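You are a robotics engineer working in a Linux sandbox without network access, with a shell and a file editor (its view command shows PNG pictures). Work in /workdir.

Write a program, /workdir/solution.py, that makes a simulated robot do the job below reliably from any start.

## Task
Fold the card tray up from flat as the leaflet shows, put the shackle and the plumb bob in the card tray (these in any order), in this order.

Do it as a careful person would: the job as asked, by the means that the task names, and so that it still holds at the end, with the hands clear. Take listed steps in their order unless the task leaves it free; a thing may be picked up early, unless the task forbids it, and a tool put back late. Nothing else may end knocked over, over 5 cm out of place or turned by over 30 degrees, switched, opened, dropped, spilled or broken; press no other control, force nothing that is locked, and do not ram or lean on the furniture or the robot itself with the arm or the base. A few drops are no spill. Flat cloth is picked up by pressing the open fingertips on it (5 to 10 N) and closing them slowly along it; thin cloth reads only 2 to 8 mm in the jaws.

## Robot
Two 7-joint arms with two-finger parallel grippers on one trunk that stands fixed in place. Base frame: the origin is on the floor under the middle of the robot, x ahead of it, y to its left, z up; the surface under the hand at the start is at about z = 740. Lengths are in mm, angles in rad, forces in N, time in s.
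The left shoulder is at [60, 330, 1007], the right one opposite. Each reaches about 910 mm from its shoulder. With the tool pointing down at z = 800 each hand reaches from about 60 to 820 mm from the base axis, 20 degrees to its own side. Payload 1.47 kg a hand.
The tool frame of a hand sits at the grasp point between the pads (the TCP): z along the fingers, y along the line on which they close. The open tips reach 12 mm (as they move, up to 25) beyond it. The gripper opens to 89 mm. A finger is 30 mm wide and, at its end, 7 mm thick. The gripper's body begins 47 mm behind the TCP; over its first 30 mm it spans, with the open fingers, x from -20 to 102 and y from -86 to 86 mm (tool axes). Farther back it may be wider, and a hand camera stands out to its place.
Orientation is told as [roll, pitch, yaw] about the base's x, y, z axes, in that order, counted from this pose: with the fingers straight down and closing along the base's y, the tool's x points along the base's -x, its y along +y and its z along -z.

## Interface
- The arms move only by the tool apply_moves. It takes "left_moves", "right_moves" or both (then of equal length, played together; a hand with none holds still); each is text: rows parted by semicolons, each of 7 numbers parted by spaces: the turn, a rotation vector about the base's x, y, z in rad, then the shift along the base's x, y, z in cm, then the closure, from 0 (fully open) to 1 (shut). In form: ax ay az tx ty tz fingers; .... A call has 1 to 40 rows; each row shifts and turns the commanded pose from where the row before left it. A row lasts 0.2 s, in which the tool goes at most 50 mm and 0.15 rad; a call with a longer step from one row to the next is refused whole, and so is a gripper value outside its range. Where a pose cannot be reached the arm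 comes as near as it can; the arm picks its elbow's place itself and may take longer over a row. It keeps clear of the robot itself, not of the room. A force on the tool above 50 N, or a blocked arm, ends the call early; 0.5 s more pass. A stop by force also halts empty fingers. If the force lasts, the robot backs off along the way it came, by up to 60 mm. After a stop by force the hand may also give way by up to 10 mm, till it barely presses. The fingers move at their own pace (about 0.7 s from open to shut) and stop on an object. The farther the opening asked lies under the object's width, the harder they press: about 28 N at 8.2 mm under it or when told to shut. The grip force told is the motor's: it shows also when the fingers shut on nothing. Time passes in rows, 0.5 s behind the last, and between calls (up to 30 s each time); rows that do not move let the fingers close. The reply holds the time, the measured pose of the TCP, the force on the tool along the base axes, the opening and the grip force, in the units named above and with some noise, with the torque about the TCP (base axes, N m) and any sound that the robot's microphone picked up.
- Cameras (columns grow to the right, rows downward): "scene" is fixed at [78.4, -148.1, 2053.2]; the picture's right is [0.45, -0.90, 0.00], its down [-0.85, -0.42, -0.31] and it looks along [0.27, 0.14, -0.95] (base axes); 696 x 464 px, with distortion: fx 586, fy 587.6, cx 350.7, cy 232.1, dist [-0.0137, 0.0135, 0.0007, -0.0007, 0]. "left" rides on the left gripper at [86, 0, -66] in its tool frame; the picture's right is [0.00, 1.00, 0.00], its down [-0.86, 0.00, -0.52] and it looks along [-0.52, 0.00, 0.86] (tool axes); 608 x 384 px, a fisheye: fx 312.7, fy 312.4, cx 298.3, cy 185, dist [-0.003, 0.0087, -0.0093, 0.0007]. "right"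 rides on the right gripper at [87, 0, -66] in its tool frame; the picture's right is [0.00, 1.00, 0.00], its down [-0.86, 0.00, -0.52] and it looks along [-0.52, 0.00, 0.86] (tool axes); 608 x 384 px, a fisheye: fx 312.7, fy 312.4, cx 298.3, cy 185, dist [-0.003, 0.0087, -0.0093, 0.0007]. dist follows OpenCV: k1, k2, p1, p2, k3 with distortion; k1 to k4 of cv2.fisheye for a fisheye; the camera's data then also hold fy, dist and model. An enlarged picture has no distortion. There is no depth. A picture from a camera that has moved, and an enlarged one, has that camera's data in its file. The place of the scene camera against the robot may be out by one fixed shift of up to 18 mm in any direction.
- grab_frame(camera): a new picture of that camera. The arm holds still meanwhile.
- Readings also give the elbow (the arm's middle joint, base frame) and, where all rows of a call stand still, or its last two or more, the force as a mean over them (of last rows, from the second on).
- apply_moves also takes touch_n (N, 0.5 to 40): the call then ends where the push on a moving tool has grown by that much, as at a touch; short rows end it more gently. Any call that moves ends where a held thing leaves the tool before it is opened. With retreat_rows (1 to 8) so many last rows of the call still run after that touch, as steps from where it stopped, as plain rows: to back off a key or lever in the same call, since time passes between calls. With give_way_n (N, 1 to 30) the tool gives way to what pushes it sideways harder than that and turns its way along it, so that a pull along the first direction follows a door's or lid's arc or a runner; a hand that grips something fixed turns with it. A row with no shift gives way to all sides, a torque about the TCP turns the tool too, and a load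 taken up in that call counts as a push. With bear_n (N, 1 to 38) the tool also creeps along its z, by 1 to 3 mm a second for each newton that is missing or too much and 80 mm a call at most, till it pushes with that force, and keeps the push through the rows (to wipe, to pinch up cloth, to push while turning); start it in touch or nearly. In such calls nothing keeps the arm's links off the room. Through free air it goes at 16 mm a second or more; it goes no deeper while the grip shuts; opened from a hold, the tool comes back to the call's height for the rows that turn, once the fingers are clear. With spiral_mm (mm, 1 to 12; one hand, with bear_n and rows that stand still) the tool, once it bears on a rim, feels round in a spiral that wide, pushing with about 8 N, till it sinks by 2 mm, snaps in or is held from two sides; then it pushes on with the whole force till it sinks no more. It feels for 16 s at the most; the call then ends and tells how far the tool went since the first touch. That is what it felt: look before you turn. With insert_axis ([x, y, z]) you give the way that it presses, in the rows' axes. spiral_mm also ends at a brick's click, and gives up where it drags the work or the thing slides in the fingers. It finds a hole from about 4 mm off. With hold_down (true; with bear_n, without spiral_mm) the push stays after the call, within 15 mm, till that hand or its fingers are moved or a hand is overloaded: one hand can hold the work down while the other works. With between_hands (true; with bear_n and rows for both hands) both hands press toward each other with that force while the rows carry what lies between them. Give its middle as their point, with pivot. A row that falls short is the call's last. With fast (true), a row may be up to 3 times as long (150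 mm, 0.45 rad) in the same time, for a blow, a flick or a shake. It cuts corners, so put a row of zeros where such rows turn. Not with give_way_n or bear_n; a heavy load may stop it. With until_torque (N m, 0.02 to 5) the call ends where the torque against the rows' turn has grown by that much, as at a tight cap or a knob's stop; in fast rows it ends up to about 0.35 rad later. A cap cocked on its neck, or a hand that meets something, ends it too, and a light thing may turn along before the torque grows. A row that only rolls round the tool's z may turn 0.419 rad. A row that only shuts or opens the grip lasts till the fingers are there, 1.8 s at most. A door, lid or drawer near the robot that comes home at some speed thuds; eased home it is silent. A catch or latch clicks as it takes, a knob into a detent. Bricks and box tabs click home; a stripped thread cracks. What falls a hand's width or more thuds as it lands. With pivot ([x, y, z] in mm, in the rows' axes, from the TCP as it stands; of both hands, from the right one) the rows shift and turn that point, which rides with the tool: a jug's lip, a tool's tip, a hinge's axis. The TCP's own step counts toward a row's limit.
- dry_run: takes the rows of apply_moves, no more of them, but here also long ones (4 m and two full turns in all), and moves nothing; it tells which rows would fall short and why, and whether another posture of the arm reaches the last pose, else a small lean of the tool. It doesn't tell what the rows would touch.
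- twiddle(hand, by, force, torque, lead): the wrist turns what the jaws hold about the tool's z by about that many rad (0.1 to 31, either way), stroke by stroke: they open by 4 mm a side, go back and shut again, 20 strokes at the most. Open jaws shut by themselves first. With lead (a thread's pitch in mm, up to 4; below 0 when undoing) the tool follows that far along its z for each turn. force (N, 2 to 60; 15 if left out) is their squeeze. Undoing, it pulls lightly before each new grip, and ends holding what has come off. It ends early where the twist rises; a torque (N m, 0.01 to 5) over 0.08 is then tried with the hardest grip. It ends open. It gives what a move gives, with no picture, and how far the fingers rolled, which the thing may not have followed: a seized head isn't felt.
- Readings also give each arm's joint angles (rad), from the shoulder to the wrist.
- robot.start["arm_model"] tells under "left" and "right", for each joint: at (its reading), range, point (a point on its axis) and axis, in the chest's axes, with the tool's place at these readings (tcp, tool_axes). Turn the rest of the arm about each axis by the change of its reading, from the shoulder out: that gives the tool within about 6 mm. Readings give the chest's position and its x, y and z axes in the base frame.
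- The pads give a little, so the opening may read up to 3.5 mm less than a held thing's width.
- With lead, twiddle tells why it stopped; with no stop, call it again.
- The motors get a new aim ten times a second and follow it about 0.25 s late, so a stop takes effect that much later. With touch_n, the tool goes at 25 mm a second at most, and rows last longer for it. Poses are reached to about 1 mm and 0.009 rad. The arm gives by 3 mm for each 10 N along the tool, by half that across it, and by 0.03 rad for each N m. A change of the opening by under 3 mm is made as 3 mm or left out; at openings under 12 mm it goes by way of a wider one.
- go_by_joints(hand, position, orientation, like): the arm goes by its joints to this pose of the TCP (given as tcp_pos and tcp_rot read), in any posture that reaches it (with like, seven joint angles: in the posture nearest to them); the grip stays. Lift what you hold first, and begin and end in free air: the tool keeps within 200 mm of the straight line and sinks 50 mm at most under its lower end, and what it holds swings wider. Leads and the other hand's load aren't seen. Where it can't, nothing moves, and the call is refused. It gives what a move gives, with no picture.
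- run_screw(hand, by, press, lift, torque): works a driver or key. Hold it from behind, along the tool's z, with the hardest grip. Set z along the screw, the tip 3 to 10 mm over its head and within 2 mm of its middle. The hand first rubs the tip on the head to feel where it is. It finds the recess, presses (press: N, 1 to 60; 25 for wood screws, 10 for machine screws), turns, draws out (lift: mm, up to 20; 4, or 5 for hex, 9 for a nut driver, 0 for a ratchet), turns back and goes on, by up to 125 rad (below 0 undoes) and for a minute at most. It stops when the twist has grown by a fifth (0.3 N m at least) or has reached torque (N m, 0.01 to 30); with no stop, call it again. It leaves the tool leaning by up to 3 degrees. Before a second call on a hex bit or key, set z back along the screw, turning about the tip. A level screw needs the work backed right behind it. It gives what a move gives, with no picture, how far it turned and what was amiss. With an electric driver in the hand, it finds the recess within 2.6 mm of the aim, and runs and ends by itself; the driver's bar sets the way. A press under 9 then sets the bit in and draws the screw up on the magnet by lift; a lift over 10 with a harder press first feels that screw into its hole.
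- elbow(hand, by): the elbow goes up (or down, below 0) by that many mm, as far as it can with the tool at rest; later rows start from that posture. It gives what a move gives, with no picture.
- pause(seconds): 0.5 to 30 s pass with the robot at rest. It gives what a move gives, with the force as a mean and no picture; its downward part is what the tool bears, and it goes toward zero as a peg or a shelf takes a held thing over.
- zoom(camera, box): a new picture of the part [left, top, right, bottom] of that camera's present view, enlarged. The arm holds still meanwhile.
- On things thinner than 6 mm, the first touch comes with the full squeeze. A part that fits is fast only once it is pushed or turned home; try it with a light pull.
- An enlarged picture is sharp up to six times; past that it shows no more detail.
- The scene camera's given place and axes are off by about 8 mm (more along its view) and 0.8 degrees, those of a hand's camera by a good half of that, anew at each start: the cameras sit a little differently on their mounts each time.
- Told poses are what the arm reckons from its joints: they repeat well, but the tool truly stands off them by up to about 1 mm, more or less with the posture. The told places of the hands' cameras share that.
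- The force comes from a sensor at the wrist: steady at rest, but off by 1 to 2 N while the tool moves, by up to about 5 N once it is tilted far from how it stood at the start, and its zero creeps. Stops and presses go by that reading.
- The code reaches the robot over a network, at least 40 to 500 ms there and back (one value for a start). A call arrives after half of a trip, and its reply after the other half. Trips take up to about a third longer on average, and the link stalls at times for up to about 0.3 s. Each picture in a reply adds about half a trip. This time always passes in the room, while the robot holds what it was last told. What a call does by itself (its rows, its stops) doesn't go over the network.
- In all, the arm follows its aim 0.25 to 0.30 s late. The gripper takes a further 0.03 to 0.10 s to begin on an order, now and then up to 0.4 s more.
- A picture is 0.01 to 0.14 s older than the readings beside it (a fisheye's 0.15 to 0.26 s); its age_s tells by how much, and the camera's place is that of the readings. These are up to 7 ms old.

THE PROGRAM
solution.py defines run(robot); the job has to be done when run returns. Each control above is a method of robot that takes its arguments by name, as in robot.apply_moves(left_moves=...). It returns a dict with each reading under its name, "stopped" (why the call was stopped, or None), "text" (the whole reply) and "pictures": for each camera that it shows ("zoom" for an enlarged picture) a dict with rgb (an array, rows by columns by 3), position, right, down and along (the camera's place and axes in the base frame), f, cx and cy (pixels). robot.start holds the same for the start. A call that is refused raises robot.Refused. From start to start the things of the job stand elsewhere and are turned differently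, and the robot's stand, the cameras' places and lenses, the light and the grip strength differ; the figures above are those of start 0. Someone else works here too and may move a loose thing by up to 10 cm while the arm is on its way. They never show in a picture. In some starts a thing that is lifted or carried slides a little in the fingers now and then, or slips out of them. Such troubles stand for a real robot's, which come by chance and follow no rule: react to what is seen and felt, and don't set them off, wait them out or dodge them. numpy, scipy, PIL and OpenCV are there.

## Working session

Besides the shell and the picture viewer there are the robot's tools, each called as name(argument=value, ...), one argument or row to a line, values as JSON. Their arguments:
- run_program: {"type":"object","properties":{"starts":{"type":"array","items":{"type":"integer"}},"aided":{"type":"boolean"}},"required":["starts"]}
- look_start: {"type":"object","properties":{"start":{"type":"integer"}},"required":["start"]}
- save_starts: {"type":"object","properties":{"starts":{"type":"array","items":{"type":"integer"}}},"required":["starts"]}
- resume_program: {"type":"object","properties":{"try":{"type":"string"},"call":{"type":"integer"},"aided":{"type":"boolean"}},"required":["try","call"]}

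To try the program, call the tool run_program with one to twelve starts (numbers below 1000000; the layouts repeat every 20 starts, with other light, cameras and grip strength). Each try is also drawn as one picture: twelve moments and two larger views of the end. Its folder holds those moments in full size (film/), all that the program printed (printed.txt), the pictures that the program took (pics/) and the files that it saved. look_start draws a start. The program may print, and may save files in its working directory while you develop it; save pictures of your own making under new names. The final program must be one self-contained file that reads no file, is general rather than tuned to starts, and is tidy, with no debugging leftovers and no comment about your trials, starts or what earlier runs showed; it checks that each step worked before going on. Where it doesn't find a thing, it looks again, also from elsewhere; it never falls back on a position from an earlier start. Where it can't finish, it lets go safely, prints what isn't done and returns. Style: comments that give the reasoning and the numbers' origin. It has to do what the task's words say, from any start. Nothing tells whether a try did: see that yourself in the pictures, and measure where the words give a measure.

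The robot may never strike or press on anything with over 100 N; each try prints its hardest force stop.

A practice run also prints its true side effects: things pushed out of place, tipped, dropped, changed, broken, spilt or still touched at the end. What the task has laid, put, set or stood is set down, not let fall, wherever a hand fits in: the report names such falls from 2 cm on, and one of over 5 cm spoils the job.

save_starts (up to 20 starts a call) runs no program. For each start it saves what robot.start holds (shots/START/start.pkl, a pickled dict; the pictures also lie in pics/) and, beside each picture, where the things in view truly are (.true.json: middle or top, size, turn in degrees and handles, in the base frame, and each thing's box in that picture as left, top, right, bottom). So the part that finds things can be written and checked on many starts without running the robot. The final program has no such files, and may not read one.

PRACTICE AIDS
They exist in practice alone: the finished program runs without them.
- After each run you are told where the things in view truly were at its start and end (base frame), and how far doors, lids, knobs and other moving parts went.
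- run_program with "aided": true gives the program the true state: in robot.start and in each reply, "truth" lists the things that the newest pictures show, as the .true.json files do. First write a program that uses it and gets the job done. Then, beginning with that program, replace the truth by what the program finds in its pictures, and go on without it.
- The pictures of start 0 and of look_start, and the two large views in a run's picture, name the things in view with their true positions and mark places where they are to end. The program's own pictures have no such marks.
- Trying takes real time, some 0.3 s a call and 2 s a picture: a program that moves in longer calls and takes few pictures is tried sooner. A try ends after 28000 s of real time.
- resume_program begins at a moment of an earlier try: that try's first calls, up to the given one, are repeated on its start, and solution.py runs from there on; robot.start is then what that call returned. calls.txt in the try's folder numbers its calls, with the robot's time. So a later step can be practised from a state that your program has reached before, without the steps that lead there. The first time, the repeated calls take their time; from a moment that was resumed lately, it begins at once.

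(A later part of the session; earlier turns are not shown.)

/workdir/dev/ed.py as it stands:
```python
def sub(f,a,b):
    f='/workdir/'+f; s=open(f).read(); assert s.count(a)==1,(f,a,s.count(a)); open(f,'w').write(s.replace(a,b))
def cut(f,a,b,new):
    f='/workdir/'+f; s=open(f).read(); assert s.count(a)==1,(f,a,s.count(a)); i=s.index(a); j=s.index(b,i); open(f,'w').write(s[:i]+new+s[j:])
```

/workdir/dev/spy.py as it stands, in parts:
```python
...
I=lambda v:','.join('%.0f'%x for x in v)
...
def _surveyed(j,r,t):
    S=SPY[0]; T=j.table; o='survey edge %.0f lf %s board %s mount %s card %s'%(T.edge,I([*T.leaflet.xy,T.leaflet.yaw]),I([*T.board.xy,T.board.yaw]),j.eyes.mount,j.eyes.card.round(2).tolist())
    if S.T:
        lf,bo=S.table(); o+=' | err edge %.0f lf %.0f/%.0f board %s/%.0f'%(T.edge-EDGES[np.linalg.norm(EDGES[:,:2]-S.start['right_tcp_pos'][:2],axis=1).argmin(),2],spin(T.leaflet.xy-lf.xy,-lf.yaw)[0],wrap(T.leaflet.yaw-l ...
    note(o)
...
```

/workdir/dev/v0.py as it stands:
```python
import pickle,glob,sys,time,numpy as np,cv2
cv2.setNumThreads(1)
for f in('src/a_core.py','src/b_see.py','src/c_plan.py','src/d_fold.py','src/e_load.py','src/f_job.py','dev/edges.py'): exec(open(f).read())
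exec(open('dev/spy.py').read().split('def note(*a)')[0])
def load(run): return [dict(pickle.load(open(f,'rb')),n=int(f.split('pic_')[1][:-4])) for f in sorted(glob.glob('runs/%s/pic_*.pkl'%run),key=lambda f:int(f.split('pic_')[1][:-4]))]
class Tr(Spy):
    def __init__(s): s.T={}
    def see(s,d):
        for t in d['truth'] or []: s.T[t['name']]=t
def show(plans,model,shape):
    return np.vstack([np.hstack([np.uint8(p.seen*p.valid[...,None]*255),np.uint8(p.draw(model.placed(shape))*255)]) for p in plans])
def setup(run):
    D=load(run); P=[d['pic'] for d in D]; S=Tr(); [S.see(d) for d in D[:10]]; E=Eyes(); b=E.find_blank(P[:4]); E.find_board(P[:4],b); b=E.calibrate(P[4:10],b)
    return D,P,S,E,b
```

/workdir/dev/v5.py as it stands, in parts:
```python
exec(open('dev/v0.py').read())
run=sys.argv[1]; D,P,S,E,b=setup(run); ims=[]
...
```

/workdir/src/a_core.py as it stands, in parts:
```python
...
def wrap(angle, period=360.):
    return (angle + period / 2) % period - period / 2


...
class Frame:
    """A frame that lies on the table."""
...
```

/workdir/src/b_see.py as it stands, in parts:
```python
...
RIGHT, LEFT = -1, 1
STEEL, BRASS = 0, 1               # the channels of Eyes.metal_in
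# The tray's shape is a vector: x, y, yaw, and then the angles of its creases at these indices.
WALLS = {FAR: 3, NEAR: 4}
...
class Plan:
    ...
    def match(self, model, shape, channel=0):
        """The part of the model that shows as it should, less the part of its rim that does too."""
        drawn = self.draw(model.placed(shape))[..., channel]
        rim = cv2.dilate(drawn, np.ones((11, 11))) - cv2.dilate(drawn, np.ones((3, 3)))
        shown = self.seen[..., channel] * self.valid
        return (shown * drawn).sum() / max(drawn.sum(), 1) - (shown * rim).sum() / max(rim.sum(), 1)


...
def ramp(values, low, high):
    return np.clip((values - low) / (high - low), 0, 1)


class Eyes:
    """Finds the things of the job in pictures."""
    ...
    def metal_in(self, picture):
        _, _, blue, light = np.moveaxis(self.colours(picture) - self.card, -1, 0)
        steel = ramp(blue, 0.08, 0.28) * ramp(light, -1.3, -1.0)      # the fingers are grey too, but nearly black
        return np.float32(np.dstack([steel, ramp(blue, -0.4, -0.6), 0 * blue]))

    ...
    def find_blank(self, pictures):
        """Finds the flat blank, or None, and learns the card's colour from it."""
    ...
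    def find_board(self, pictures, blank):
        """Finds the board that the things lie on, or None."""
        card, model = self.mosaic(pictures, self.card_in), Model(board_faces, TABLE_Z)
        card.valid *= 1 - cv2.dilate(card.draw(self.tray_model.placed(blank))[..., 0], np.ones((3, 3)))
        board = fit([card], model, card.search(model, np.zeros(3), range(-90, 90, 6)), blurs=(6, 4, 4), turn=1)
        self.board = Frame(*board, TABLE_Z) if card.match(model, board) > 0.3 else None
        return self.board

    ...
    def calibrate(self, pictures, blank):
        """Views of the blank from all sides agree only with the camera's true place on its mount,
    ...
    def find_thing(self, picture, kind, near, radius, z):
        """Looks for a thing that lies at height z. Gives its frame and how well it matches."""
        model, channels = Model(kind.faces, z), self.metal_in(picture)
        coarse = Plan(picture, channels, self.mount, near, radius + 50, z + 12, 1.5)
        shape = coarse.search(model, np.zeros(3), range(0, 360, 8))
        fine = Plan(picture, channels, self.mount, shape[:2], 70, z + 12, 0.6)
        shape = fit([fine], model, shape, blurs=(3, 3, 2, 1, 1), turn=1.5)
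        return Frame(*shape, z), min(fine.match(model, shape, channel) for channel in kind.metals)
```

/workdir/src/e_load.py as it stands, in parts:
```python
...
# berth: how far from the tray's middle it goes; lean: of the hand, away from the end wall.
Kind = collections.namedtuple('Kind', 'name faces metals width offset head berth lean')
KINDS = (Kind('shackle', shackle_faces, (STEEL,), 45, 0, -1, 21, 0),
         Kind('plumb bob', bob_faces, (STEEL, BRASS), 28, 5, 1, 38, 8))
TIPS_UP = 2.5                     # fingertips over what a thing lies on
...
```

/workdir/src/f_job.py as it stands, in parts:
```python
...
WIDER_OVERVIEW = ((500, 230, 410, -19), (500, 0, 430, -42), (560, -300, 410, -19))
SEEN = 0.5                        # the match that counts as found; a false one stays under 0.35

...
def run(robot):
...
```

View /workdir/v/o.png

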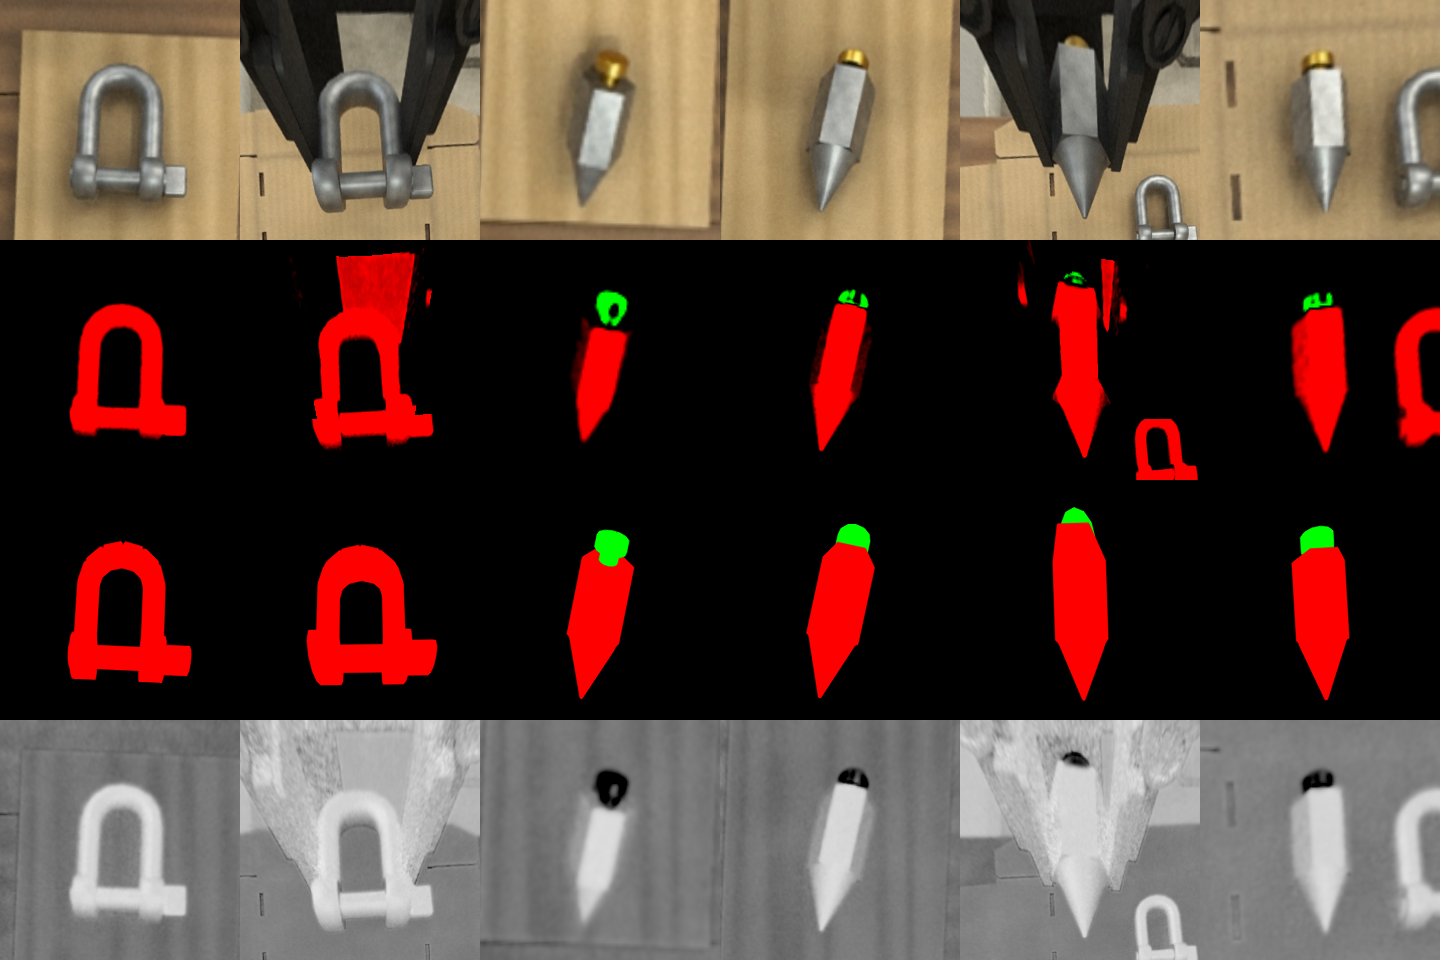

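```bash
cd /workdir; python3 - <<'E'
exec(open('dev/ed.py').read())
sub('src/b_see.py','return Frame(*shape, z), min(fine.match(model, shape, channel) for channel in kind.metals)','''# A leg of the shackle looks much like the bob's body; a little brass tells them apart.
        shows_knob = not kind.brass or fine.match(model, shape, channel=1) > 0.08
        return Frame(*shape, z), fine.match(model, shape) * shows_knob''')
sub('src/b_see.py','STEEL, BRASS = 0, 1               # the channels of Eyes.metal_in\n','')
sub('src/e_load.py',"faces metals width","faces brass width")
sub('src/e_load.py',"(STEEL,), 45","False, 45")
sub('src/e_load.py',"(STEEL, BRASS), 28","True, 28")
sub('src/b_see.py','ramp(blue, 0.08, 0.28)','ramp(blue, 0.06, 0.22)')
sub('src/b_see.py','ramp(blue, -0.4, -0.6)','ramp(blue, -0.3, -0.5)')
sub('src/f_job.py','SEEN = 0.5                        # the match that counts as found; a false one stays under 0.35','SEEN = 0.42                       # a thing in view matches by 0.6 or more, anything else by about 0.3')
sub('dev/spy.py','j.eyes.card.round(2).tolist()','I(j.eyes.card*100)')
sub('dev/spy.py','wrap(T.board.yaw-bo.yaw-90,180)','wrap(T.board.yaw-bo.yaw,180)')
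sub('dev/v0.py','b=E.find_blank(P[:4]); E.find_board(P[:4],b); b=E.calibrate(P[4:10],b)','n=4+(int(run[:3])>46); b=E.find_blank(P[:n]); E.find_board(P[:n],b); b=E.calibrate(P[n:n+6],b)')
E
./mkd dev/noload.py
```

```text
(no output)
```

run_program(
  starts=[100,101,102,104,106,107,108,111,112,116],
  aided=true,
)

```text
start 100: the program ran to its end; ended at 200 s after 129 calls; force stops 0; side effects: none; picture: runs/047_start100/film.png
truly, at the start (base frame, mm): card tray middle [467.0, 109.0, 741.0], turned 45.0 degrees; shackle middle [475.0, -165.0, 759.0], turned -52.0 degrees; card tray inside top [465.0, 112.0, 743.0], turned 45.0 degrees; plumb bob middle [388.0, -231.0, 761.0], turned 27.0 degrees; goods board middle [432.0, -198.0, 744.0], turned -53.0 degrees; card tray left back ear middle [334.0, 88.0, 741.0], turned to 0.0 degrees (shut 90.0, open 0.0); card tray back wall middle [410.0, 166.0, 741.0], turned to -0.0 degrees (shut 90.0, open 0.0); card tray left outer wall middle [388.0, 30.0, 741.0], turned to 0.0 degrees (shut 90.0, open 0.0); card tray left wall top middle [368.0, 10.0, 741.0], turned to -0.0 degrees (shut 90.0, open 0.0); card tray left front ear middle [446.0, -24.0, 741.0], turned to -0.0 degrees (shut 90.0, open 0.0); card tray left inner wall middle [349.0, -9.0, 741.0], turned to -0.0 degrees (shut 90.0, open 0.0); card tray right back ear middle [489.0, 242.0, 741.0], turned to -0.0 degrees (shut 90.0, open 0.0); card tray front wall middle [524.0, 52.0, 741.0], turned to -0.0 degrees (shut 90.0, open 0.0); card tray right outer wall middle [547.0, 188.0, 741.0], turned to 0.0 degrees (shut 90.0, open 0.0); card tray right wall top middle [566.0, 208.0, 741.0], turned to -0.0 degrees (shut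 90.0, open 0.0); card tray right front ear middle [601.0, 130.0, 741.0], turned to -0.0 degrees (shut 90.0, open 0.0)
truly, at the end (base frame, mm): card tray middle [436.0, 155.0, 741.0], turned 93.0 degrees; shackle middle [439.0, 130.0, 752.0], turned -87.0 degrees; card tray inside top [432.0, 155.0, 743.0], turned 93.0 degrees; plumb bob middle [436.0, 192.0, 755.0], turned 3.0 degrees; card tray left outer wall middle [443.0, 43.0, 742.0], turned to 0.0 degrees (shut 90.0, open 0.0); card tray left wall top middle [445.0, 15.0, 742.0], turned to -0.0 degrees (shut 90.0, open 0.0); card tray left front ear middle [522.0, 51.0, 742.0], turned to 0.0 degrees (shut 90.0, open 0.0); card tray left inner wall middle [446.0, -11.0, 742.0], turned to 0.0 degrees (shut 90.0, open 0.0); card tray left back ear middle [364.0, 41.0, 742.0], turned to 0.0 degrees (shut 90.0, open 0.0); card tray front wall middle [517.0, 160.0, 742.0], turned to 0.0 degrees (shut 90.0, open 0.0); card tray back wall middle [356.0, 150.0, 741.0], turned to 0.0 degrees (shut 90.0, open 0.0); card tray right inner wall middle [427.0, 321.0, 742.0], turned to 0.0 degrees (shut 90.0, open 0.0); card tray right wall top middle [428.0, 295.0, 742.0], turned to -0.0 degrees (shut 90.0, open 0.0); card tray right outer wall middle [430.0, 267.0, 742.0], turned to 0.0 degrees (shut 90.0, open 0.0); card tray right front ear middle [509.0, 269.0, 742.0], turned to 0.0 degrees (shut 90.0, open 0.0); card tray right back ear middle [351.0, 260.0, 742.0], turned to 0.0 degrees (shut 90.0, open 0.0)
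truly, parts that move: card tray left back ear turns from 90 (shut) to 0 (open) degrees: 0 at the start, 0 to 0 on the way, 0 at the end; card tray back wall turns from 90 (shut) to 0 (open) degrees: -0 at the start, -0 to -0 on the way, 0 at the end; card tray left outer wall turns from 90 (shut) to 0 (open) degrees: 0 at the start, 0 to 0 on the way, 0 at the end; card tray left wall top turns from 90 (shut) to 0 (open) degrees: -0 at the start, -0 to -0 on the way, -0 at the end; card tray left front ear turns from 90 (shut) to 0 (open) degrees: -0 at the start, -0 to -0 on the way, 0 at the end; card tray left inner wall turns from 90 (shut) to 0 (open) degrees: -0 at the start, -0 to -0 on the way, 0 at the end; card tray right back ear turns from 90 (shut) to 0 (open) degrees: -0 at the start, -0 to -0 on the way, 0 at the end; card tray front wall turns from 90 (shut) to 0 (open) degrees: -0 at the start, -0 to -0 on the way, 0 at the end

start 101: the program ran to its end; ended at 35 s after 21 calls; force stops 0; side effects: none; picture: runs/047_start101/film.png
truly, at the start (base frame, mm): card tray middle [533.0, 151.0, 741.0], turned 149.0 degrees; shackle middle [468.0, -139.0, 759.0], turned 2.0 degrees; card tray inside top [531.0, 148.0, 743.0], turned 149.0 degrees; plumb bob middle [472.0, -248.0, 761.0], turned 82.0 degrees; card tray right back ear middle [398.0, 139.0, 741.0], turned to -0.0 degrees (shut 90.0, open 0.0); card tray right outer wall middle [436.0, 209.0, 741.0], turned to 0.0 degrees (shut 90.0, open 0.0); card tray right wall top middle [413.0, 223.0, 741.0], turned to -0.0 degrees (shut 90.0, open 0.0); card tray right inner wall middle [390.0, 237.0, 741.0], turned to -0.0 degrees (shut 90.0, open 0.0); card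 tray back wall middle [492.0, 82.0, 741.0], turned to -0.0 degrees (shut 90.0, open 0.0); card tray right front ear middle [480.0, 275.0, 741.0], turned to -0.0 degrees (shut 90.0, open 0.0); card tray front wall middle [574.0, 220.0, 741.0], turned to -0.0 degrees (shut 90.0, open 0.0); card tray left back ear middle [586.0, 27.0, 741.0], turned to 0.0 degrees (shut 90.0, open 0.0); card tray left outer wall middle [630.0, 93.0, 741.0], turned to 0.0 degrees (shut 90.0, open 0.0); goods board middle [470.0, -193.0, 744.0], turned 2.0 degrees; card tray left front ear middle [668.0, 163.0, 741.0], turned to -0.0 degrees (shut 90.0, open 0.0); card tray left wall top middle [653.0, 79.0, 741.0], turned to -0.0 degrees (shut 90.0, open 0.0)
truly, at the end (base frame, mm): card tray middle [533.0, 151.0, 741.0], turned 149.0 degrees; shackle middle [468.0, -139.0, 759.0], turned 2.0 degrees; card tray inside top [531.0, 148.0, 743.0], turned 149.0 degrees; plumb bob middle [472.0, -248.0, 761.0], turned 82.0 degrees; card tray back wall middle [492.0, 82.0, 741.0], turned to -0.0 degrees (shut 90.0, open 0.0); card tray right outer wall middle [436.0, 209.0, 741.0], turned to 0.0 degrees (shut 90.0, open 0.0); card tray right back ear middle [398.0, 139.0, 741.0], turned to -0.0 degrees (shut 90.0, open 0.0); card tray right front ear middle [480.0, 275.0, 741.0], turned to -0.0 degrees (shut 90.0, open 0.0); card tray right wall top middle [413.0, 223.0, 741.0], turned to -0.0 degrees (shut 90.0, open 0.0); card tray front wall middle [574.0, 220.0, 741.0], turned to -0.0 degrees (shut 90.0, open 0.0); card tray right inner wall middle [390.0, 237.0, 741.0], turned to -0.0 degrees (shut 90.0, open 0.0); card tray left outer wall middle [630.0, 93.0, 741.0], turned to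 0.0 degrees (shut 90.0, open 0.0); card tray left back ear middle [586.0, 27.0, 741.0], turned to 0.0 degrees (shut 90.0, open 0.0); card tray left wall top middle [653.0, 79.0, 741.0], turned to -0.0 degrees (shut 90.0, open 0.0); card tray left front ear middle [668.0, 163.0, 741.0], turned to -0.0 degrees (shut 90.0, open 0.0); card tray left inner wall middle [676.0, 66.0, 741.0], turned to -0.0 degrees (shut 90.0, open 0.0)
truly, parts that move: card tray right back ear turns from 90 (shut) to 0 (open) degrees: -0 at the start, -0 to -0 on the way, -0 at the end; card tray right outer wall turns from 90 (shut) to 0 (open) degrees: 0 at the start, 0 to 0 on the way, 0 at the end; card tray right wall top turns from 90 (shut) to 0 (open) degrees: -0 at the start, -0 to -0 on the way, -0 at the end; card tray right inner wall turns from 90 (shut) to 0 (open) degrees: -0 at the start, -0 to -0 on the way, -0 at the end; card tray back wall turns from 90 (shut) to 0 (open) degrees: -0 at the start, -0 to -0 on the way, -0 at the end; card tray right front ear turns from 90 (shut) to 0 (open) degrees: -0 at the start, -0 to -0 on the way, -0 at the end; card tray front wall turns from 90 (shut) to 0 (open) degrees: -0 at the start, -0 to -0 on the way, -0 at the end; card tray left back ear turns from 90 (shut) to 0 (open) degrees: 0 at the start, 0 to 0 on the way, 0 at the end
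Not done: the tray is not folded, the shackle is not in it, the plumb bob is not in it (it found no way there; nothing moved).

start 102: the program ran to its end; ended at 171 s after 110 calls; force stops 0; side effects: none; picture: runs/047_start102/film.png
truly, at the start (base frame, mm): card tray middle [471.0, 98.0, 741.0], turned 80.0 degrees; shackle middle [415.0, -228.0, 759.0], turned -38.0 degrees; card tray inside top [467.0, 99.0, 743.0], turned 80.0 degrees; plumb bob middle [348.0, -315.0, 761.0], turned 42.0 degrees; goods board middle [382.0, -271.0, 744.0], turned -38.0 degrees; card tray back wall middle [391.0, 113.0, 741.0], turned to -0.0 degrees (shut 90.0, open 0.0); card tray right back ear middle [413.0, 220.0, 741.0], turned to -0.0 degrees (shut 90.0, open 0.0); card tray right outer wall middle [491.0, 209.0, 741.0], turned to 0.0 degrees (shut 90.0, open 0.0); card tray right wall top middle [496.0, 236.0, 741.0], turned to -0.0 degrees (shut 90.0, open 0.0); card tray right inner wall middle [501.0, 262.0, 741.0], turned to -0.0 degrees (shut 90.0, open 0.0); card tray front wall middle [550.0, 84.0, 741.0], turned to -0.0 degrees (shut 90.0, open 0.0); card tray right front ear middle [569.0, 192.0, 741.0], turned to -0.0 degrees (shut 90.0, open 0.0); card tray left back ear middle [373.0, 5.0, 741.0], turned to 0.0 degrees (shut 90.0, open 0.0); card tray left inner wall middle [441.0, -66.0, 741.0], turned to -0.0 degrees (shut 90.0, open 0.0); card tray left outer wall middle [451.0, -12.0, 741.0], turned to 0.0 degrees (shut 90.0, open 0.0); card tray left wall top middle [446.0, -39.0, 741.0], turned to -0.0 degrees (shut 90.0, open 0.0)
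truly, at the end (base frame, mm): card tray middle [428.0, 155.0, 741.0], turned 95.0 degrees; shackle middle [431.0, 130.0, 752.0], turned -85.0 degrees; card tray inside top [424.0, 155.0, 743.0], turned 95.0 degrees; plumb bob middle [426.0, 193.0, 755.0], turned 4.0 degrees; card tray left outer wall middle [437.0, 43.0, 742.0], turned to 0.0 degrees (shut 90.0, open 0.0); card tray left wall top middle [440.0, 15.0, 742.0], turned to -0.0 degrees (shut 90.0, open 0.0); card tray left front ear middle [516.0, 52.0, 742.0], turned to 0.0 degrees (shut 90.0, open 0.0); card tray left inner wall middle [442.0, -11.0, 742.0], turned to -0.0 degrees (shut 90.0, open 0.0); card tray left back ear middle [358.0, 40.0, 742.0], turned to 0.0 degrees (shut 90.0, open 0.0); card tray front wall middle [509.0, 161.0, 741.0], turned to 0.0 degrees (shut 90.0, open 0.0); card tray back wall middle [348.0, 149.0, 742.0], turned to 0.0 degrees (shut 90.0, open 0.0); card tray right inner wall middle [415.0, 321.0, 742.0], turned to 0.0 degrees (shut 90.0, open 0.0); card tray right wall top middle [417.0, 294.0, 742.0], turned to 0.0 degrees (shut 90.0, open 0.0); card tray right back ear middle [341.0, 258.0, 742.0], turned to 0.0 degrees (shut 90.0, open 0.0); card tray right outer wall middle [420.0, 267.0, 742.0], turned to 0.0 degrees (shut 90.0, open 0.0); card tray right front ear middle [499.0, 270.0, 742.0], turned to 0.0 degrees (shut 90.0, open 0.0)
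truly, parts that move: card tray back wall turns from 90 (shut) to 0 (open) degrees: -0 at the start, -0 to -0 on the way, 0 at the end; card tray right back ear turns from 90 (shut) to 0 (open) degrees: -0 at the start, -0 to -0 on the way, 0 at the end; card tray right outer wall turns from 90 (shut) to 0 (open) degrees: 0 at the start, 0 to 0 on the way, 0 at the end; card tray right wall top turns from 90 (shut) to 0 (open) degrees: -0 at the start, -0 to -0 on the way, 0 at the end; card tray right inner wall turns from 90 (shut) to 0 (open) degrees: -0 at the start, -0 to -0 on the way, 0 at the end; card tray front wall turns from 90 (shut) to 0 (open) degrees: -0 at the start, -0 to -0 on the way, 0 at the end; card tray right front ear turns from 90 (shut) to 0 (open) degrees: -0 at the start, -0 to -0 on the way, 0 at the end; card tray left back ear turns from 90 (shut) to 0 (open) degrees: 0 at the start, 0 to 0 on the way, 0 at the end

start 104: the program ran to its end; ended at 187 s after 110 calls; force stops 0; side effects: none; picture: runs/047_start104/film.png
truly, at the start (base frame, mm): card tray middle [434.0, 123.0, 741.0], turned 94.0 degrees; shackle middle [490.0, -125.0, 759.0], turned 20.0 degrees; card tray inside top [430.0, 123.0, 743.0], turned 94.0 degrees; plumb bob middle [529.0, -227.0, 761.0], turned 100.0 degrees; goods board middle [509.0, -175.0, 744.0], turned 20.0 degrees; card tray right outer wall middle [426.0, 236.0, 741.0], turned to 0.0 degrees (shut 90.0, open 0.0); card tray right wall top middle [424.0, 263.0, 741.0], turned to -0.0 degrees (shut 90.0, open 0.0); card tray right back ear middle [347.0, 227.0, 741.0], turned to -0.0 degrees (shut 90.0, open 0.0); card tray back wall middle [354.0, 118.0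, 741.0], turned to -0.0 degrees (shut 90.0, open 0.0); card tray right front ear middle [505.0, 238.0, 741.0], turned to -0.0 degrees (shut 90.0, open 0.0); card tray front wall middle [515.0, 129.0, 741.0], turned to -0.0 degrees (shut 90.0, open 0.0); card tray right inner wall middle [422.0, 290.0, 741.0], turned to -0.0 degrees (shut 90.0, open 0.0); leaflet middle [654.0, 265.0, 873.0], turned -85.0 degrees; card tray left inner wall middle [446.0, -43.0, 741.0], turned to -0.0 degrees (shut 90.0, open 0.0); card tray left outer wall middle [442.0, 11.0, 741.0], turned to 0.0 degrees (shut 90.0, open 0.0); card tray left wall top middle [444.0, -16.0, 741.0], turned to -0.0 degrees (shut 90.0, open 0.0)
truly, at the end (base frame, mm): card tray middle [386.0, 150.0, 741.0], turned 96.0 degrees; shackle middle [390.0, 125.0, 752.0], turned -84.0 degrees; card tray inside top [382.0, 150.0, 743.0], turned 96.0 degrees; plumb bob middle [384.0, 188.0, 755.0], turned 6.0 degrees; card tray left outer wall middle [397.0, 38.0, 742.0], turned to 0.0 degrees (shut 90.0, open 0.0); card tray left wall top middle [400.0, 11.0, 742.0], turned to 0.0 degrees (shut 90.0, open 0.0); card tray left front ear middle [476.0, 49.0, 742.0], turned to 0.0 degrees (shut 90.0, open 0.0); card tray left inner wall middle [403.0, -16.0, 742.0], turned to 0.0 degrees (shut 90.0, open 0.0); card tray left back ear middle [318.0, 34.0, 742.0], turned to 0.0 degrees (shut 90.0, open 0.0); card tray front wall middle [467.0, 158.0, 741.0], turned to 0.0 degrees (shut 90.0, open 0.0); card tray back wall middle [306.0, 143.0, 742.0], turned to 0.0 degrees (shut 90.0, open 0.0); card tray right inner wall middle [370.0, 316.0, 742.0], turned to 0.0 degrees (shut 90.0, open 0.0); card tray right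 wall top middle [373.0, 290.0, 742.0], turned to 0.0 degrees (shut 90.0, open 0.0); card tray right outer wall middle [375.0, 262.0, 742.0], turned to 0.0 degrees (shut 90.0, open 0.0); card tray right front ear middle [455.0, 267.0, 742.0], turned to 0.0 degrees (shut 90.0, open 0.0); card tray right back ear middle [297.0, 252.0, 742.0], turned to 0.0 degrees (shut 90.0, open 0.0)
truly, parts that move: card tray right outer wall turns from 90 (shut) to 0 (open) degrees: 0 at the start, 0 to 0 on the way, 0 at the end; card tray right wall top turns from 90 (shut) to 0 (open) degrees: -0 at the start, -0 to -0 on the way, 0 at the end; card tray right back ear turns from 90 (shut) to 0 (open) degrees: -0 at the start, -0 to -0 on the way, 0 at the end; card tray back wall turns from 90 (shut) to 0 (open) degrees: -0 at the start, -0 to -0 on the way, 0 at the end; card tray right front ear turns from 90 (shut) to 0 (open) degrees: -0 at the start, -0 to -0 on the way, 0 at the end; card tray front wall turns from 90 (shut) to 0 (open) degrees: -0 at the start, -0 to -0 on the way, 0 at the end; card tray right inner wall turns from 90 (shut) to 0 (open) degrees: -0 at the start, -0 to -0 on the way, 0 at the end; card tray left inner wall turns from 90 (shut) to 0 (open) degrees: -0 at the start, -0 to -0 on the way, 0 at the end

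start 106: the program ran to its end; ended at 248 s after 129 calls; force stops 0; side effects: none; picture: runs/047_start106/film.png
truly, at the start (base frame, mm): card tray middle [354.0, -24.0, 741.0], turned -109.0 degrees; shackle middle [364.0, -342.0, 759.0], turned 132.0 degrees; card tray inside top [358.0, -26.0, 743.0], turned -109.0 degrees; plumb bob middle [444.0, -268.0, 761.0], turned -148.0 degrees; goods board middle [404.0, -305.0, 744.0], turned 132.0 degrees; card tray left outer wall middle [390.0, 82.0, 741.0], turned to 0.0 degrees (shut 90.0, open 0.0); card tray left wall top middle [399.0, 108.0, 741.0], turned to -0.0 degrees (shut 90.0, open 0.0); card tray left back ear middle [464.0, 54.0, 741.0], turned to 0.0 degrees (shut 90.0, open 0.0); card tray back wall middle [431.0, -50.0, 741.0], turned to -0.0 degrees (shut 90.0, open 0.0); card tray left inner wall middle [407.0, 134.0, 741.0], turned to -0.0 degrees (shut 90.0, open 0.0); card tray left front ear middle [314.0, 104.0, 741.0], turned to -0.0 degrees (shut 90.0, open 0.0); card tray front wall middle [278.0, 1.0, 741.0], turned to -0.0 degrees (shut 90.0, open 0.0); card tray right outer wall middle [318.0, -131.0, 741.0], turned to 0.0 degrees (shut 90.0, open 0.0); card tray right back ear middle [395.0, -153.0, 741.0], turned to -0.0 degrees (shut 90.0, open 0.0); leaflet middle [691.0, 62.0, 873.0], turned -105.0 degrees; card tray right front ear middle [244.0, -103.0, 741.0], turned to -0.0 degrees (shut 90.0, open 0.0)
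truly, at the end (base frame, mm): card tray middle [395.0, 177.0, 741.0], turned -91.0 degrees; shackle middle [400.0, 203.0, 752.0], turned 89.0 degrees; card tray inside top [399.0, 177.0, 743.0], turned -91.0 degrees; plumb bob middle [400.0, 140.0, 755.0], turned 179.0 degrees; card tray right outer wall middle [393.0, 64.0, 742.0], turned to 0.1 degrees (shut 90.0, open 0.0); card tray right back ear middle [472.0, 66.0, 742.0], turned to 0.0 degrees (shut 90.0, open 0.0); card tray right wall top middle [392.0, 37.0, 742.0], turned to 0.0 degrees (shut 90.0, open 0.0); card tray right inner wall middle [392.0, 10.0, 742.0], turned to 0.0 degrees (shut 90.0, open 0.0); card tray back wall middle [476.0, 175.0, 742.0], turned to 0.0 degrees (shut 90.0, open 0.0); card tray right front ear middle [314.0, 69.0, 742.0], turned to 0.0 degrees (shut 90.0, open 0.0); card tray left inner wall middle [399.0, 344.0, 742.0], turned to 0.0 degrees (shut 90.0, open 0.0); card tray left wall top middle [398.0, 317.0, 742.0], turned to 0.0 degrees (shut 90.0, open 0.0); card tray left outer wall middle [398.0, 289.0, 742.0], turned to 0.0 degrees (shut 90.0, open 0.0); card tray left front ear middle [318.0, 288.0, 742.0], turned to 0.0 degrees (shut 90.0, open 0.0); card tray front wall middle [315.0, 179.0, 741.0], turned to 0.0 degrees (shut 90.0, open 0.0); card tray left back ear middle [477.0, 285.0, 742.0], turned to 0.0 degrees (shut 90.0, open 0.0)
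truly, parts that move: card tray left outer wall turns from 90 (shut) to 0 (open) degrees: 0 at the start, 0 to 0 on the way, 0 at the end; card tray left wall top turns from 90 (shut) to 0 (open) degrees: -0 at the start, -0 to -0 on the way, 0 at the end; card tray left back ear turns from 90 (shut) to 0 (open) degrees: 0 at the start, 0 to 0 on the way, 0 at the end; card tray back wall turns from 90 (shut) to 0 (open) degrees: -0 at the start, -0 to -0 on the way, 0 at the end; card tray left inner wall turns from 90 (shut) to 0 (open) degrees: -0 at the start, -0 to -0 on the way, 0 at the end; card tray left front ear turns from 90 (shut) to 0 (open) degrees: -0 at the start, -0 to -0 on the way, 0 at the end; card tray front wall turns from 90 (shut) to 0 (open) degrees: -0 at the start, -0 to -0 on the way, 0 at the end; card tray right outer wall turns from 90 (shut) to 0 (open) degrees: 0 at the start, 0 to 0.1 on the way, 0.1 at the end

start 107: the program ran to its end; ended at 108 s after 80 calls; force stops 0; side effects: none; picture: runs/047_start107/film.png
truly, at the start (base frame, mm): card tray middle [437.0, 122.0, 741.0], turned 173.0 degrees; shackle middle [511.0, -230.0, 759.0], turned -51.0 degrees; card tray inside top [436.0, 118.0, 743.0], turned 173.0 degrees; plumb bob middle [427.0, -299.0, 761.0], turned 29.0 degrees; goods board middle [469.0, -264.0, 744.0], turned -51.0 degrees; card tray right outer wall middle [325.0, 136.0, 741.0], turned to -0.0 degrees (shut 90.0, open 0.0); card tray right back ear middle [318.0, 57.0, 741.0], turned to -0.0 degrees (shut 90.0, open 0.0); card tray back wall middle [426.0, 42.0, 741.0], turned to -0.0 degrees (shut 90.0, open 0.0); card tray right wall top middle [298.0, 140.0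, 741.0], turned to -0.0 degrees (shut 90.0, open 0.0); card tray right inner wall middle [271.0, 143.0, 741.0], turned to -0.0 degrees (shut 90.0, open 0.0); card tray right front ear middle [338.0, 214.0, 741.0], turned to -0.0 degrees (shut 90.0, open 0.0); card tray front wall middle [447.0, 202.0, 741.0], turned to -0.0 degrees (shut 90.0, open 0.0); card tray left outer wall middle [548.0, 108.0, 741.0], turned to 0.0 degrees (shut 90.0, open 0.0); card tray left back ear middle [535.0, 29.0, 741.0], turned to 0.0 degrees (shut 90.0, open 0.0); card tray left front ear middle [555.0, 187.0, 741.0], turned to -0.0 degrees (shut 90.0, open 0.0); card tray left wall top middle [575.0, 104.0, 741.0], turned to -0.0 degrees (shut 90.0, open 0.0)
truly, at the end (base frame, mm): card tray middle [437.0, 122.0, 741.0], turned 173.0 degrees; shackle middle [511.0, -230.0, 759.0], turned -51.0 degrees; card tray inside top [436.0, 118.0, 743.0], turned 173.0 degrees; plumb bob middle [427.0, -299.0, 761.0], turned 29.0 degrees; card tray back wall middle [426.0, 42.0, 741.0], turned to -0.0 degrees (shut 90.0, open 0.0); card tray left back ear middle [535.0, 29.0, 741.0], turned to 0.0 degrees (shut 90.0, open 0.0); card tray left outer wall middle [548.0, 108.0, 741.0], turned to 0.0 degrees (shut 90.0, open 0.0); card tray left wall top middle [575.0, 104.0, 741.0], turned to -0.0 degrees (shut 90.0, open 0.0); card tray left inner wall middle [602.0, 101.0, 741.0], turned to -0.0 degrees (shut 90.0, open 0.0); card tray right back ear middle [318.0, 57.0, 741.0], turned to -0.0 degrees (shut 90.0, open 0.0); card tray front wall middle [447.0, 202.0, 741.0], turned to -0.0 degrees (shut 90.0, open 0.0); card tray right outer wall middle [325.0, 136.0, 741.0], turned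 to -0.0 degrees (shut 90.0, open 0.0); card tray left front ear middle [555.0, 187.0, 741.0], turned to -0.0 degrees (shut 90.0, open 0.0); card tray right wall top middle [298.0, 140.0, 741.0], turned to -0.0 degrees (shut 90.0, open 0.0); card tray right inner wall middle [271.0, 143.0, 741.0], turned to -0.0 degrees (shut 90.0, open 0.0); card tray right front ear middle [338.0, 214.0, 741.0], turned to -0.0 degrees (shut 90.0, open 0.0)
truly, parts that move: card tray right outer wall turns from 90 (shut) to 0 (open) degrees: -0 at the start, -0 to -0 on the way, -0 at the end; card tray right back ear turns from 90 (shut) to 0 (open) degrees: -0 at the start, -0 to -0 on the way, -0 at the end; card tray back wall turns from 90 (shut) to 0 (open) degrees: -0 at the start, -0 to -0 on the way, -0 at the end; card tray right wall top turns from 90 (shut) to 0 (open) degrees: -0 at the start, -0 to -0 on the way, -0 at the end; card tray right inner wall turns from 90 (shut) to 0 (open) degrees: -0 at the start, -0 to -0 on the way, -0 at the end; card tray right front ear turns from 90 (shut) to 0 (open) degrees: -0 at the start, -0 to -0 on the way, -0 at the end; card tray front wall turns from 90 (shut) to 0 (open) degrees: -0 at the start, -0 to -0 on the way, -0 at the end; card tray left outer wall turns from 90 (shut) to 0 (open) degrees: 0 at the start, 0 to 0 on the way, 0 at the end
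Not done: the tray is not folded, the shackle is not in it, the plumb bob is not in it (the tray is not in sight).

start 108: the program ran to its end; ended at 181 s after 110 calls; force stops 0; side effects: none; picture: runs/047_start108/film.png
truly, at the start (base frame, mm): card tray middle [447.0, 186.0, 741.0], turned 109.0 degrees; shackle middle [417.0, -259.0, 759.0], turned 132.0 degrees; card tray inside top [444.0, 185.0, 743.0], turned 109.0 degrees; plumb bob middle [498.0, -186.0, 761.0], turned -148.0 degrees; card tray back wall middle [371.0, 159.0, 741.0], turned to -0.0 degrees (shut 90.0, open 0.0); card tray left outer wall middle [485.0, 80.0, 741.0], turned to 0.0 degrees (shut 90.0, open 0.0); card tray front wall middle [523.0, 213.0, 741.0], turned to -0.0 degrees (shut 90.0, open 0.0); card tray left back ear middle [409.0, 57.0, 741.0], turned to 0.0 degrees (shut 90.0, open 0.0); goods board middle [457.0, -222.0, 744.0], turned 132.0 degrees; card tray left wall top middle [494.0, 54.0, 741.0], turned to -0.0 degrees (shut 90.0, open 0.0); card tray right outer wall middle [410.0, 292.0, 741.0], turned to 0.0 degrees (shut 90.0, open 0.0); card tray right back ear middle [336.0, 263.0, 741.0], turned to -0.0 degrees (shut 90.0, open 0.0); card tray left front ear middle [558.0, 109.0, 741.0], turned to -0.0 degrees (shut 90.0, open 0.0); card tray left inner wall middle [503.0, 29.0, 741.0], turned to -0.0 degrees (shut 90.0, open 0.0); card tray right wall top middle [401.0, 318.0, 741.0], turned to -0.0 degrees (shut 90.0, open 0.0); card tray right front ear middle [486.0, 316.0, 741.0], turned to -0.0 degrees (shut 90.0, open 0.0)
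truly, at the end (base frame, mm): card tray middle [435.0, 150.0, 741.0], turned 96.0 degrees; shackle middle [437.0, 176.0, 752.0], turned 96.0 degrees; card tray inside top [431.0, 149.0, 743.0], turned 96.0 degrees; plumb bob middle [445.0, 114.0, 755.0], turned -175.0 degrees; card tray left outer wall middle [446.0, 38.0, 742.0], turned to 0.0 degrees (shut 90.0, open 0.0); card tray left wall top middle [449.0, 10.0, 742.0], turned to -0.0 degrees (shut 90.0, open 0.0); card tray left front ear middle [524.0, 49.0, 742.0], turned to 0.0 degrees (shut 90.0, open 0.0); card tray left inner wall middle [451.0, -16.0, 742.0], turned to 0.0 degrees (shut 90.0, open 0.0); card tray left back ear middle [367.0, 33.0, 742.0], turned to 0.0 degrees (shut 90.0, open 0.0); card tray front wall middle [515.0, 158.0, 741.0], turned to 0.0 degrees (shut 90.0, open 0.0); card tray back wall middle [354.0, 142.0, 742.0], turned to 0.0 degrees (shut 90.0, open 0.0); card tray right outer wall middle [423.0, 262.0, 742.0], turned to 0.0 degrees (shut 90.0, open 0.0); card tray right inner wall middle [418.0, 316.0, 742.0], turned to 0.0 degrees (shut 90.0, open 0.0); card tray right front ear middle [503.0, 266.0, 742.0], turned to 0.0 degrees (shut 90.0, open 0.0); leaflet middle [731.0, 170.0, 873.0], turned -70.0 degrees; card tray right back ear middle [345.0, 251.0, 742.0], turned to 0.0 degrees (shut 90.0, open 0.0)
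truly, parts that move: card tray back wall turns from 90 (shut) to 0 (open) degrees: -0 at the start, -0 to -0 on the way, 0 at the end; card tray left outer wall turns from 90 (shut) to 0 (open) degrees: 0 at the start, 0 to 0 on the way, 0 at the end; card tray front wall turns from 90 (shut) to 0 (open) degrees: -0 at the start, -0 to -0 on the way, 0 at the end; card tray left back ear turns from 90 (shut) to 0 (open) degrees: 0 at the start, 0 to 0 on the way, 0 at the end; card tray left wall top turns from 90 (shut) to 0 (open) degrees: -0 at the start, -0 to -0 on the way, -0 at the end; card tray right outer wall turns from 90 (shut) to 0 (open) degrees: 0 at the start, 0 to 0 on the way, 0 at the end; card tray right back ear turns from 90 (shut) to 0 (open) degrees: -0 at the start, -0 to -0 on the way, 0 at the end; card tray left front ear turns from 90 (shut) to 0 (open) degrees: -0 at the start, -0 to -0 on the way, 0 at the end

start 111: the program ran to its end; ended at 178 s after 110 calls; force stops 0; side effects: none; picture: runs/047_start111/film.png
truly, at the start (base frame, mm): card tray middle [330.0, 248.0, 741.0], turned -115.0 degrees; shackle middle [445.0, -152.0, 759.0], turned -43.0 degrees; card tray inside top [333.0, 246.0, 743.0], turned -115.0 degrees; plumb bob middle [371.0, -232.0, 761.0], turned 37.0 degrees; card tray back wall middle [403.0, 213.0, 741.0], turned to -0.0 degrees (shut 90.0, open 0.0); leaflet middle [637.0, 274.0, 873.0], turned -103.0 degrees; card tray left back ear middle [448.0, 313.0, 741.0], turned to 0.0 degrees (shut 90.0, open 0.0); goods board middle [409.0, -192.0, 744.0], turned -43.0 degrees; card tray right back ear middle [355.0, 115.0, 741.0], turned to -0.0 degrees (shut 90.0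, open 0.0); card tray left outer wall middle [377.0, 349.0, 741.0], turned to 0.0 degrees (shut 90.0, open 0.0); card tray right outer wall middle [282.0, 146.0, 741.0], turned to 0.0 degrees (shut 90.0, open 0.0); card tray left wall top middle [389.0, 374.0, 741.0], turned to -0.0 degrees (shut 90.0, open 0.0); card tray front wall middle [256.0, 282.0, 741.0], turned to -0.0 degrees (shut 90.0, open 0.0); card tray right wall top middle [270.0, 121.0, 741.0], turned to -0.0 degrees (shut 90.0, open 0.0); card tray left inner wall middle [400.0, 399.0, 741.0], turned to -0.0 degrees (shut 90.0, open 0.0); card tray left front ear middle [304.0, 380.0, 741.0], turned to -0.0 degrees (shut 90.0, open 0.0)
truly, at the end (base frame, mm): card tray middle [329.0, 164.0, 741.0], turned -83.0 degrees; shackle middle [335.0, 140.0, 752.0], turned -83.0 degrees; card tray inside top [333.0, 164.0, 743.0], turned -83.0 degrees; plumb bob middle [327.0, 202.0, 755.0], turned 6.0 degrees; card tray right outer wall middle [343.0, 52.0, 742.0], turned to 0.1 degrees (shut 90.0, open 0.0); card tray right wall top middle [346.0, 25.0, 742.0], turned to 0.0 degrees (shut 90.0, open 0.0); card tray right back ear middle [421.0, 65.0, 742.0], turned to 0.0 degrees (shut 90.0, open 0.0); card tray right inner wall middle [349.0, -2.0, 742.0], turned to 0.0 degrees (shut 90.0, open 0.0); card tray right front ear middle [264.0, 46.0, 742.0], turned to 0.0 degrees (shut 90.0, open 0.0); card tray back wall middle [409.0, 174.0, 742.0], turned to 0.0 degrees (shut 90.0, open 0.0); card tray front wall middle [249.0, 154.0, 742.0], turned to 0.0 degrees (shut 90.0, open 0.0); card tray left outer wall middle [316.0, 276.0, 742.0], turned to 0.1 degrees (shut 90.0, open 0.0); card tray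 left back ear middle [395.0, 282.0, 742.0], turned to 0.0 degrees (shut 90.0, open 0.0); card tray left front ear middle [237.0, 263.0, 742.0], turned to 0.0 degrees (shut 90.0, open 0.0); card tray left wall top middle [312.0, 303.0, 742.0], turned to -0.0 degrees (shut 90.0, open 0.0); card tray left inner wall middle [309.0, 329.0, 742.0], turned to 0.0 degrees (shut 90.0, open 0.0)
truly, parts that move: card tray back wall turns from 90 (shut) to 0 (open) degrees: -0 at the start, -0 to -0 on the way, 0 at the end; card tray left back ear turns from 90 (shut) to 0 (open) degrees: 0 at the start, 0 to 0 on the way, 0 at the end; card tray right back ear turns from 90 (shut) to 0 (open) degrees: -0 at the start, -0 to -0 on the way, 0 at the end; card tray left outer wall turns from 90 (shut) to 0 (open) degrees: 0 at the start, 0 to 0.1 on the way, 0.1 at the end; card tray right outer wall turns from 90 (shut) to 0 (open) degrees: 0 at the start, 0 to 0.1 on the way, 0.1 at the end; card tray left wall top turns from 90 (shut) to 0 (open) degrees: -0 at the start, -0 to -0 on the way, -0 at the end; card tray front wall turns from 90 (shut) to 0 (open) degrees: -0 at the start, -0 to -0 on the way, 0 at the end; card tray right wall top turns from 90 (shut) to 0 (open) degrees: -0 at the start, -0 to -0 on the way, 0 at the end

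start 112: the program ran to its end; ended at 266 s after 148 calls; force stops 0; side effects: none; picture: runs/047_start112/film.png
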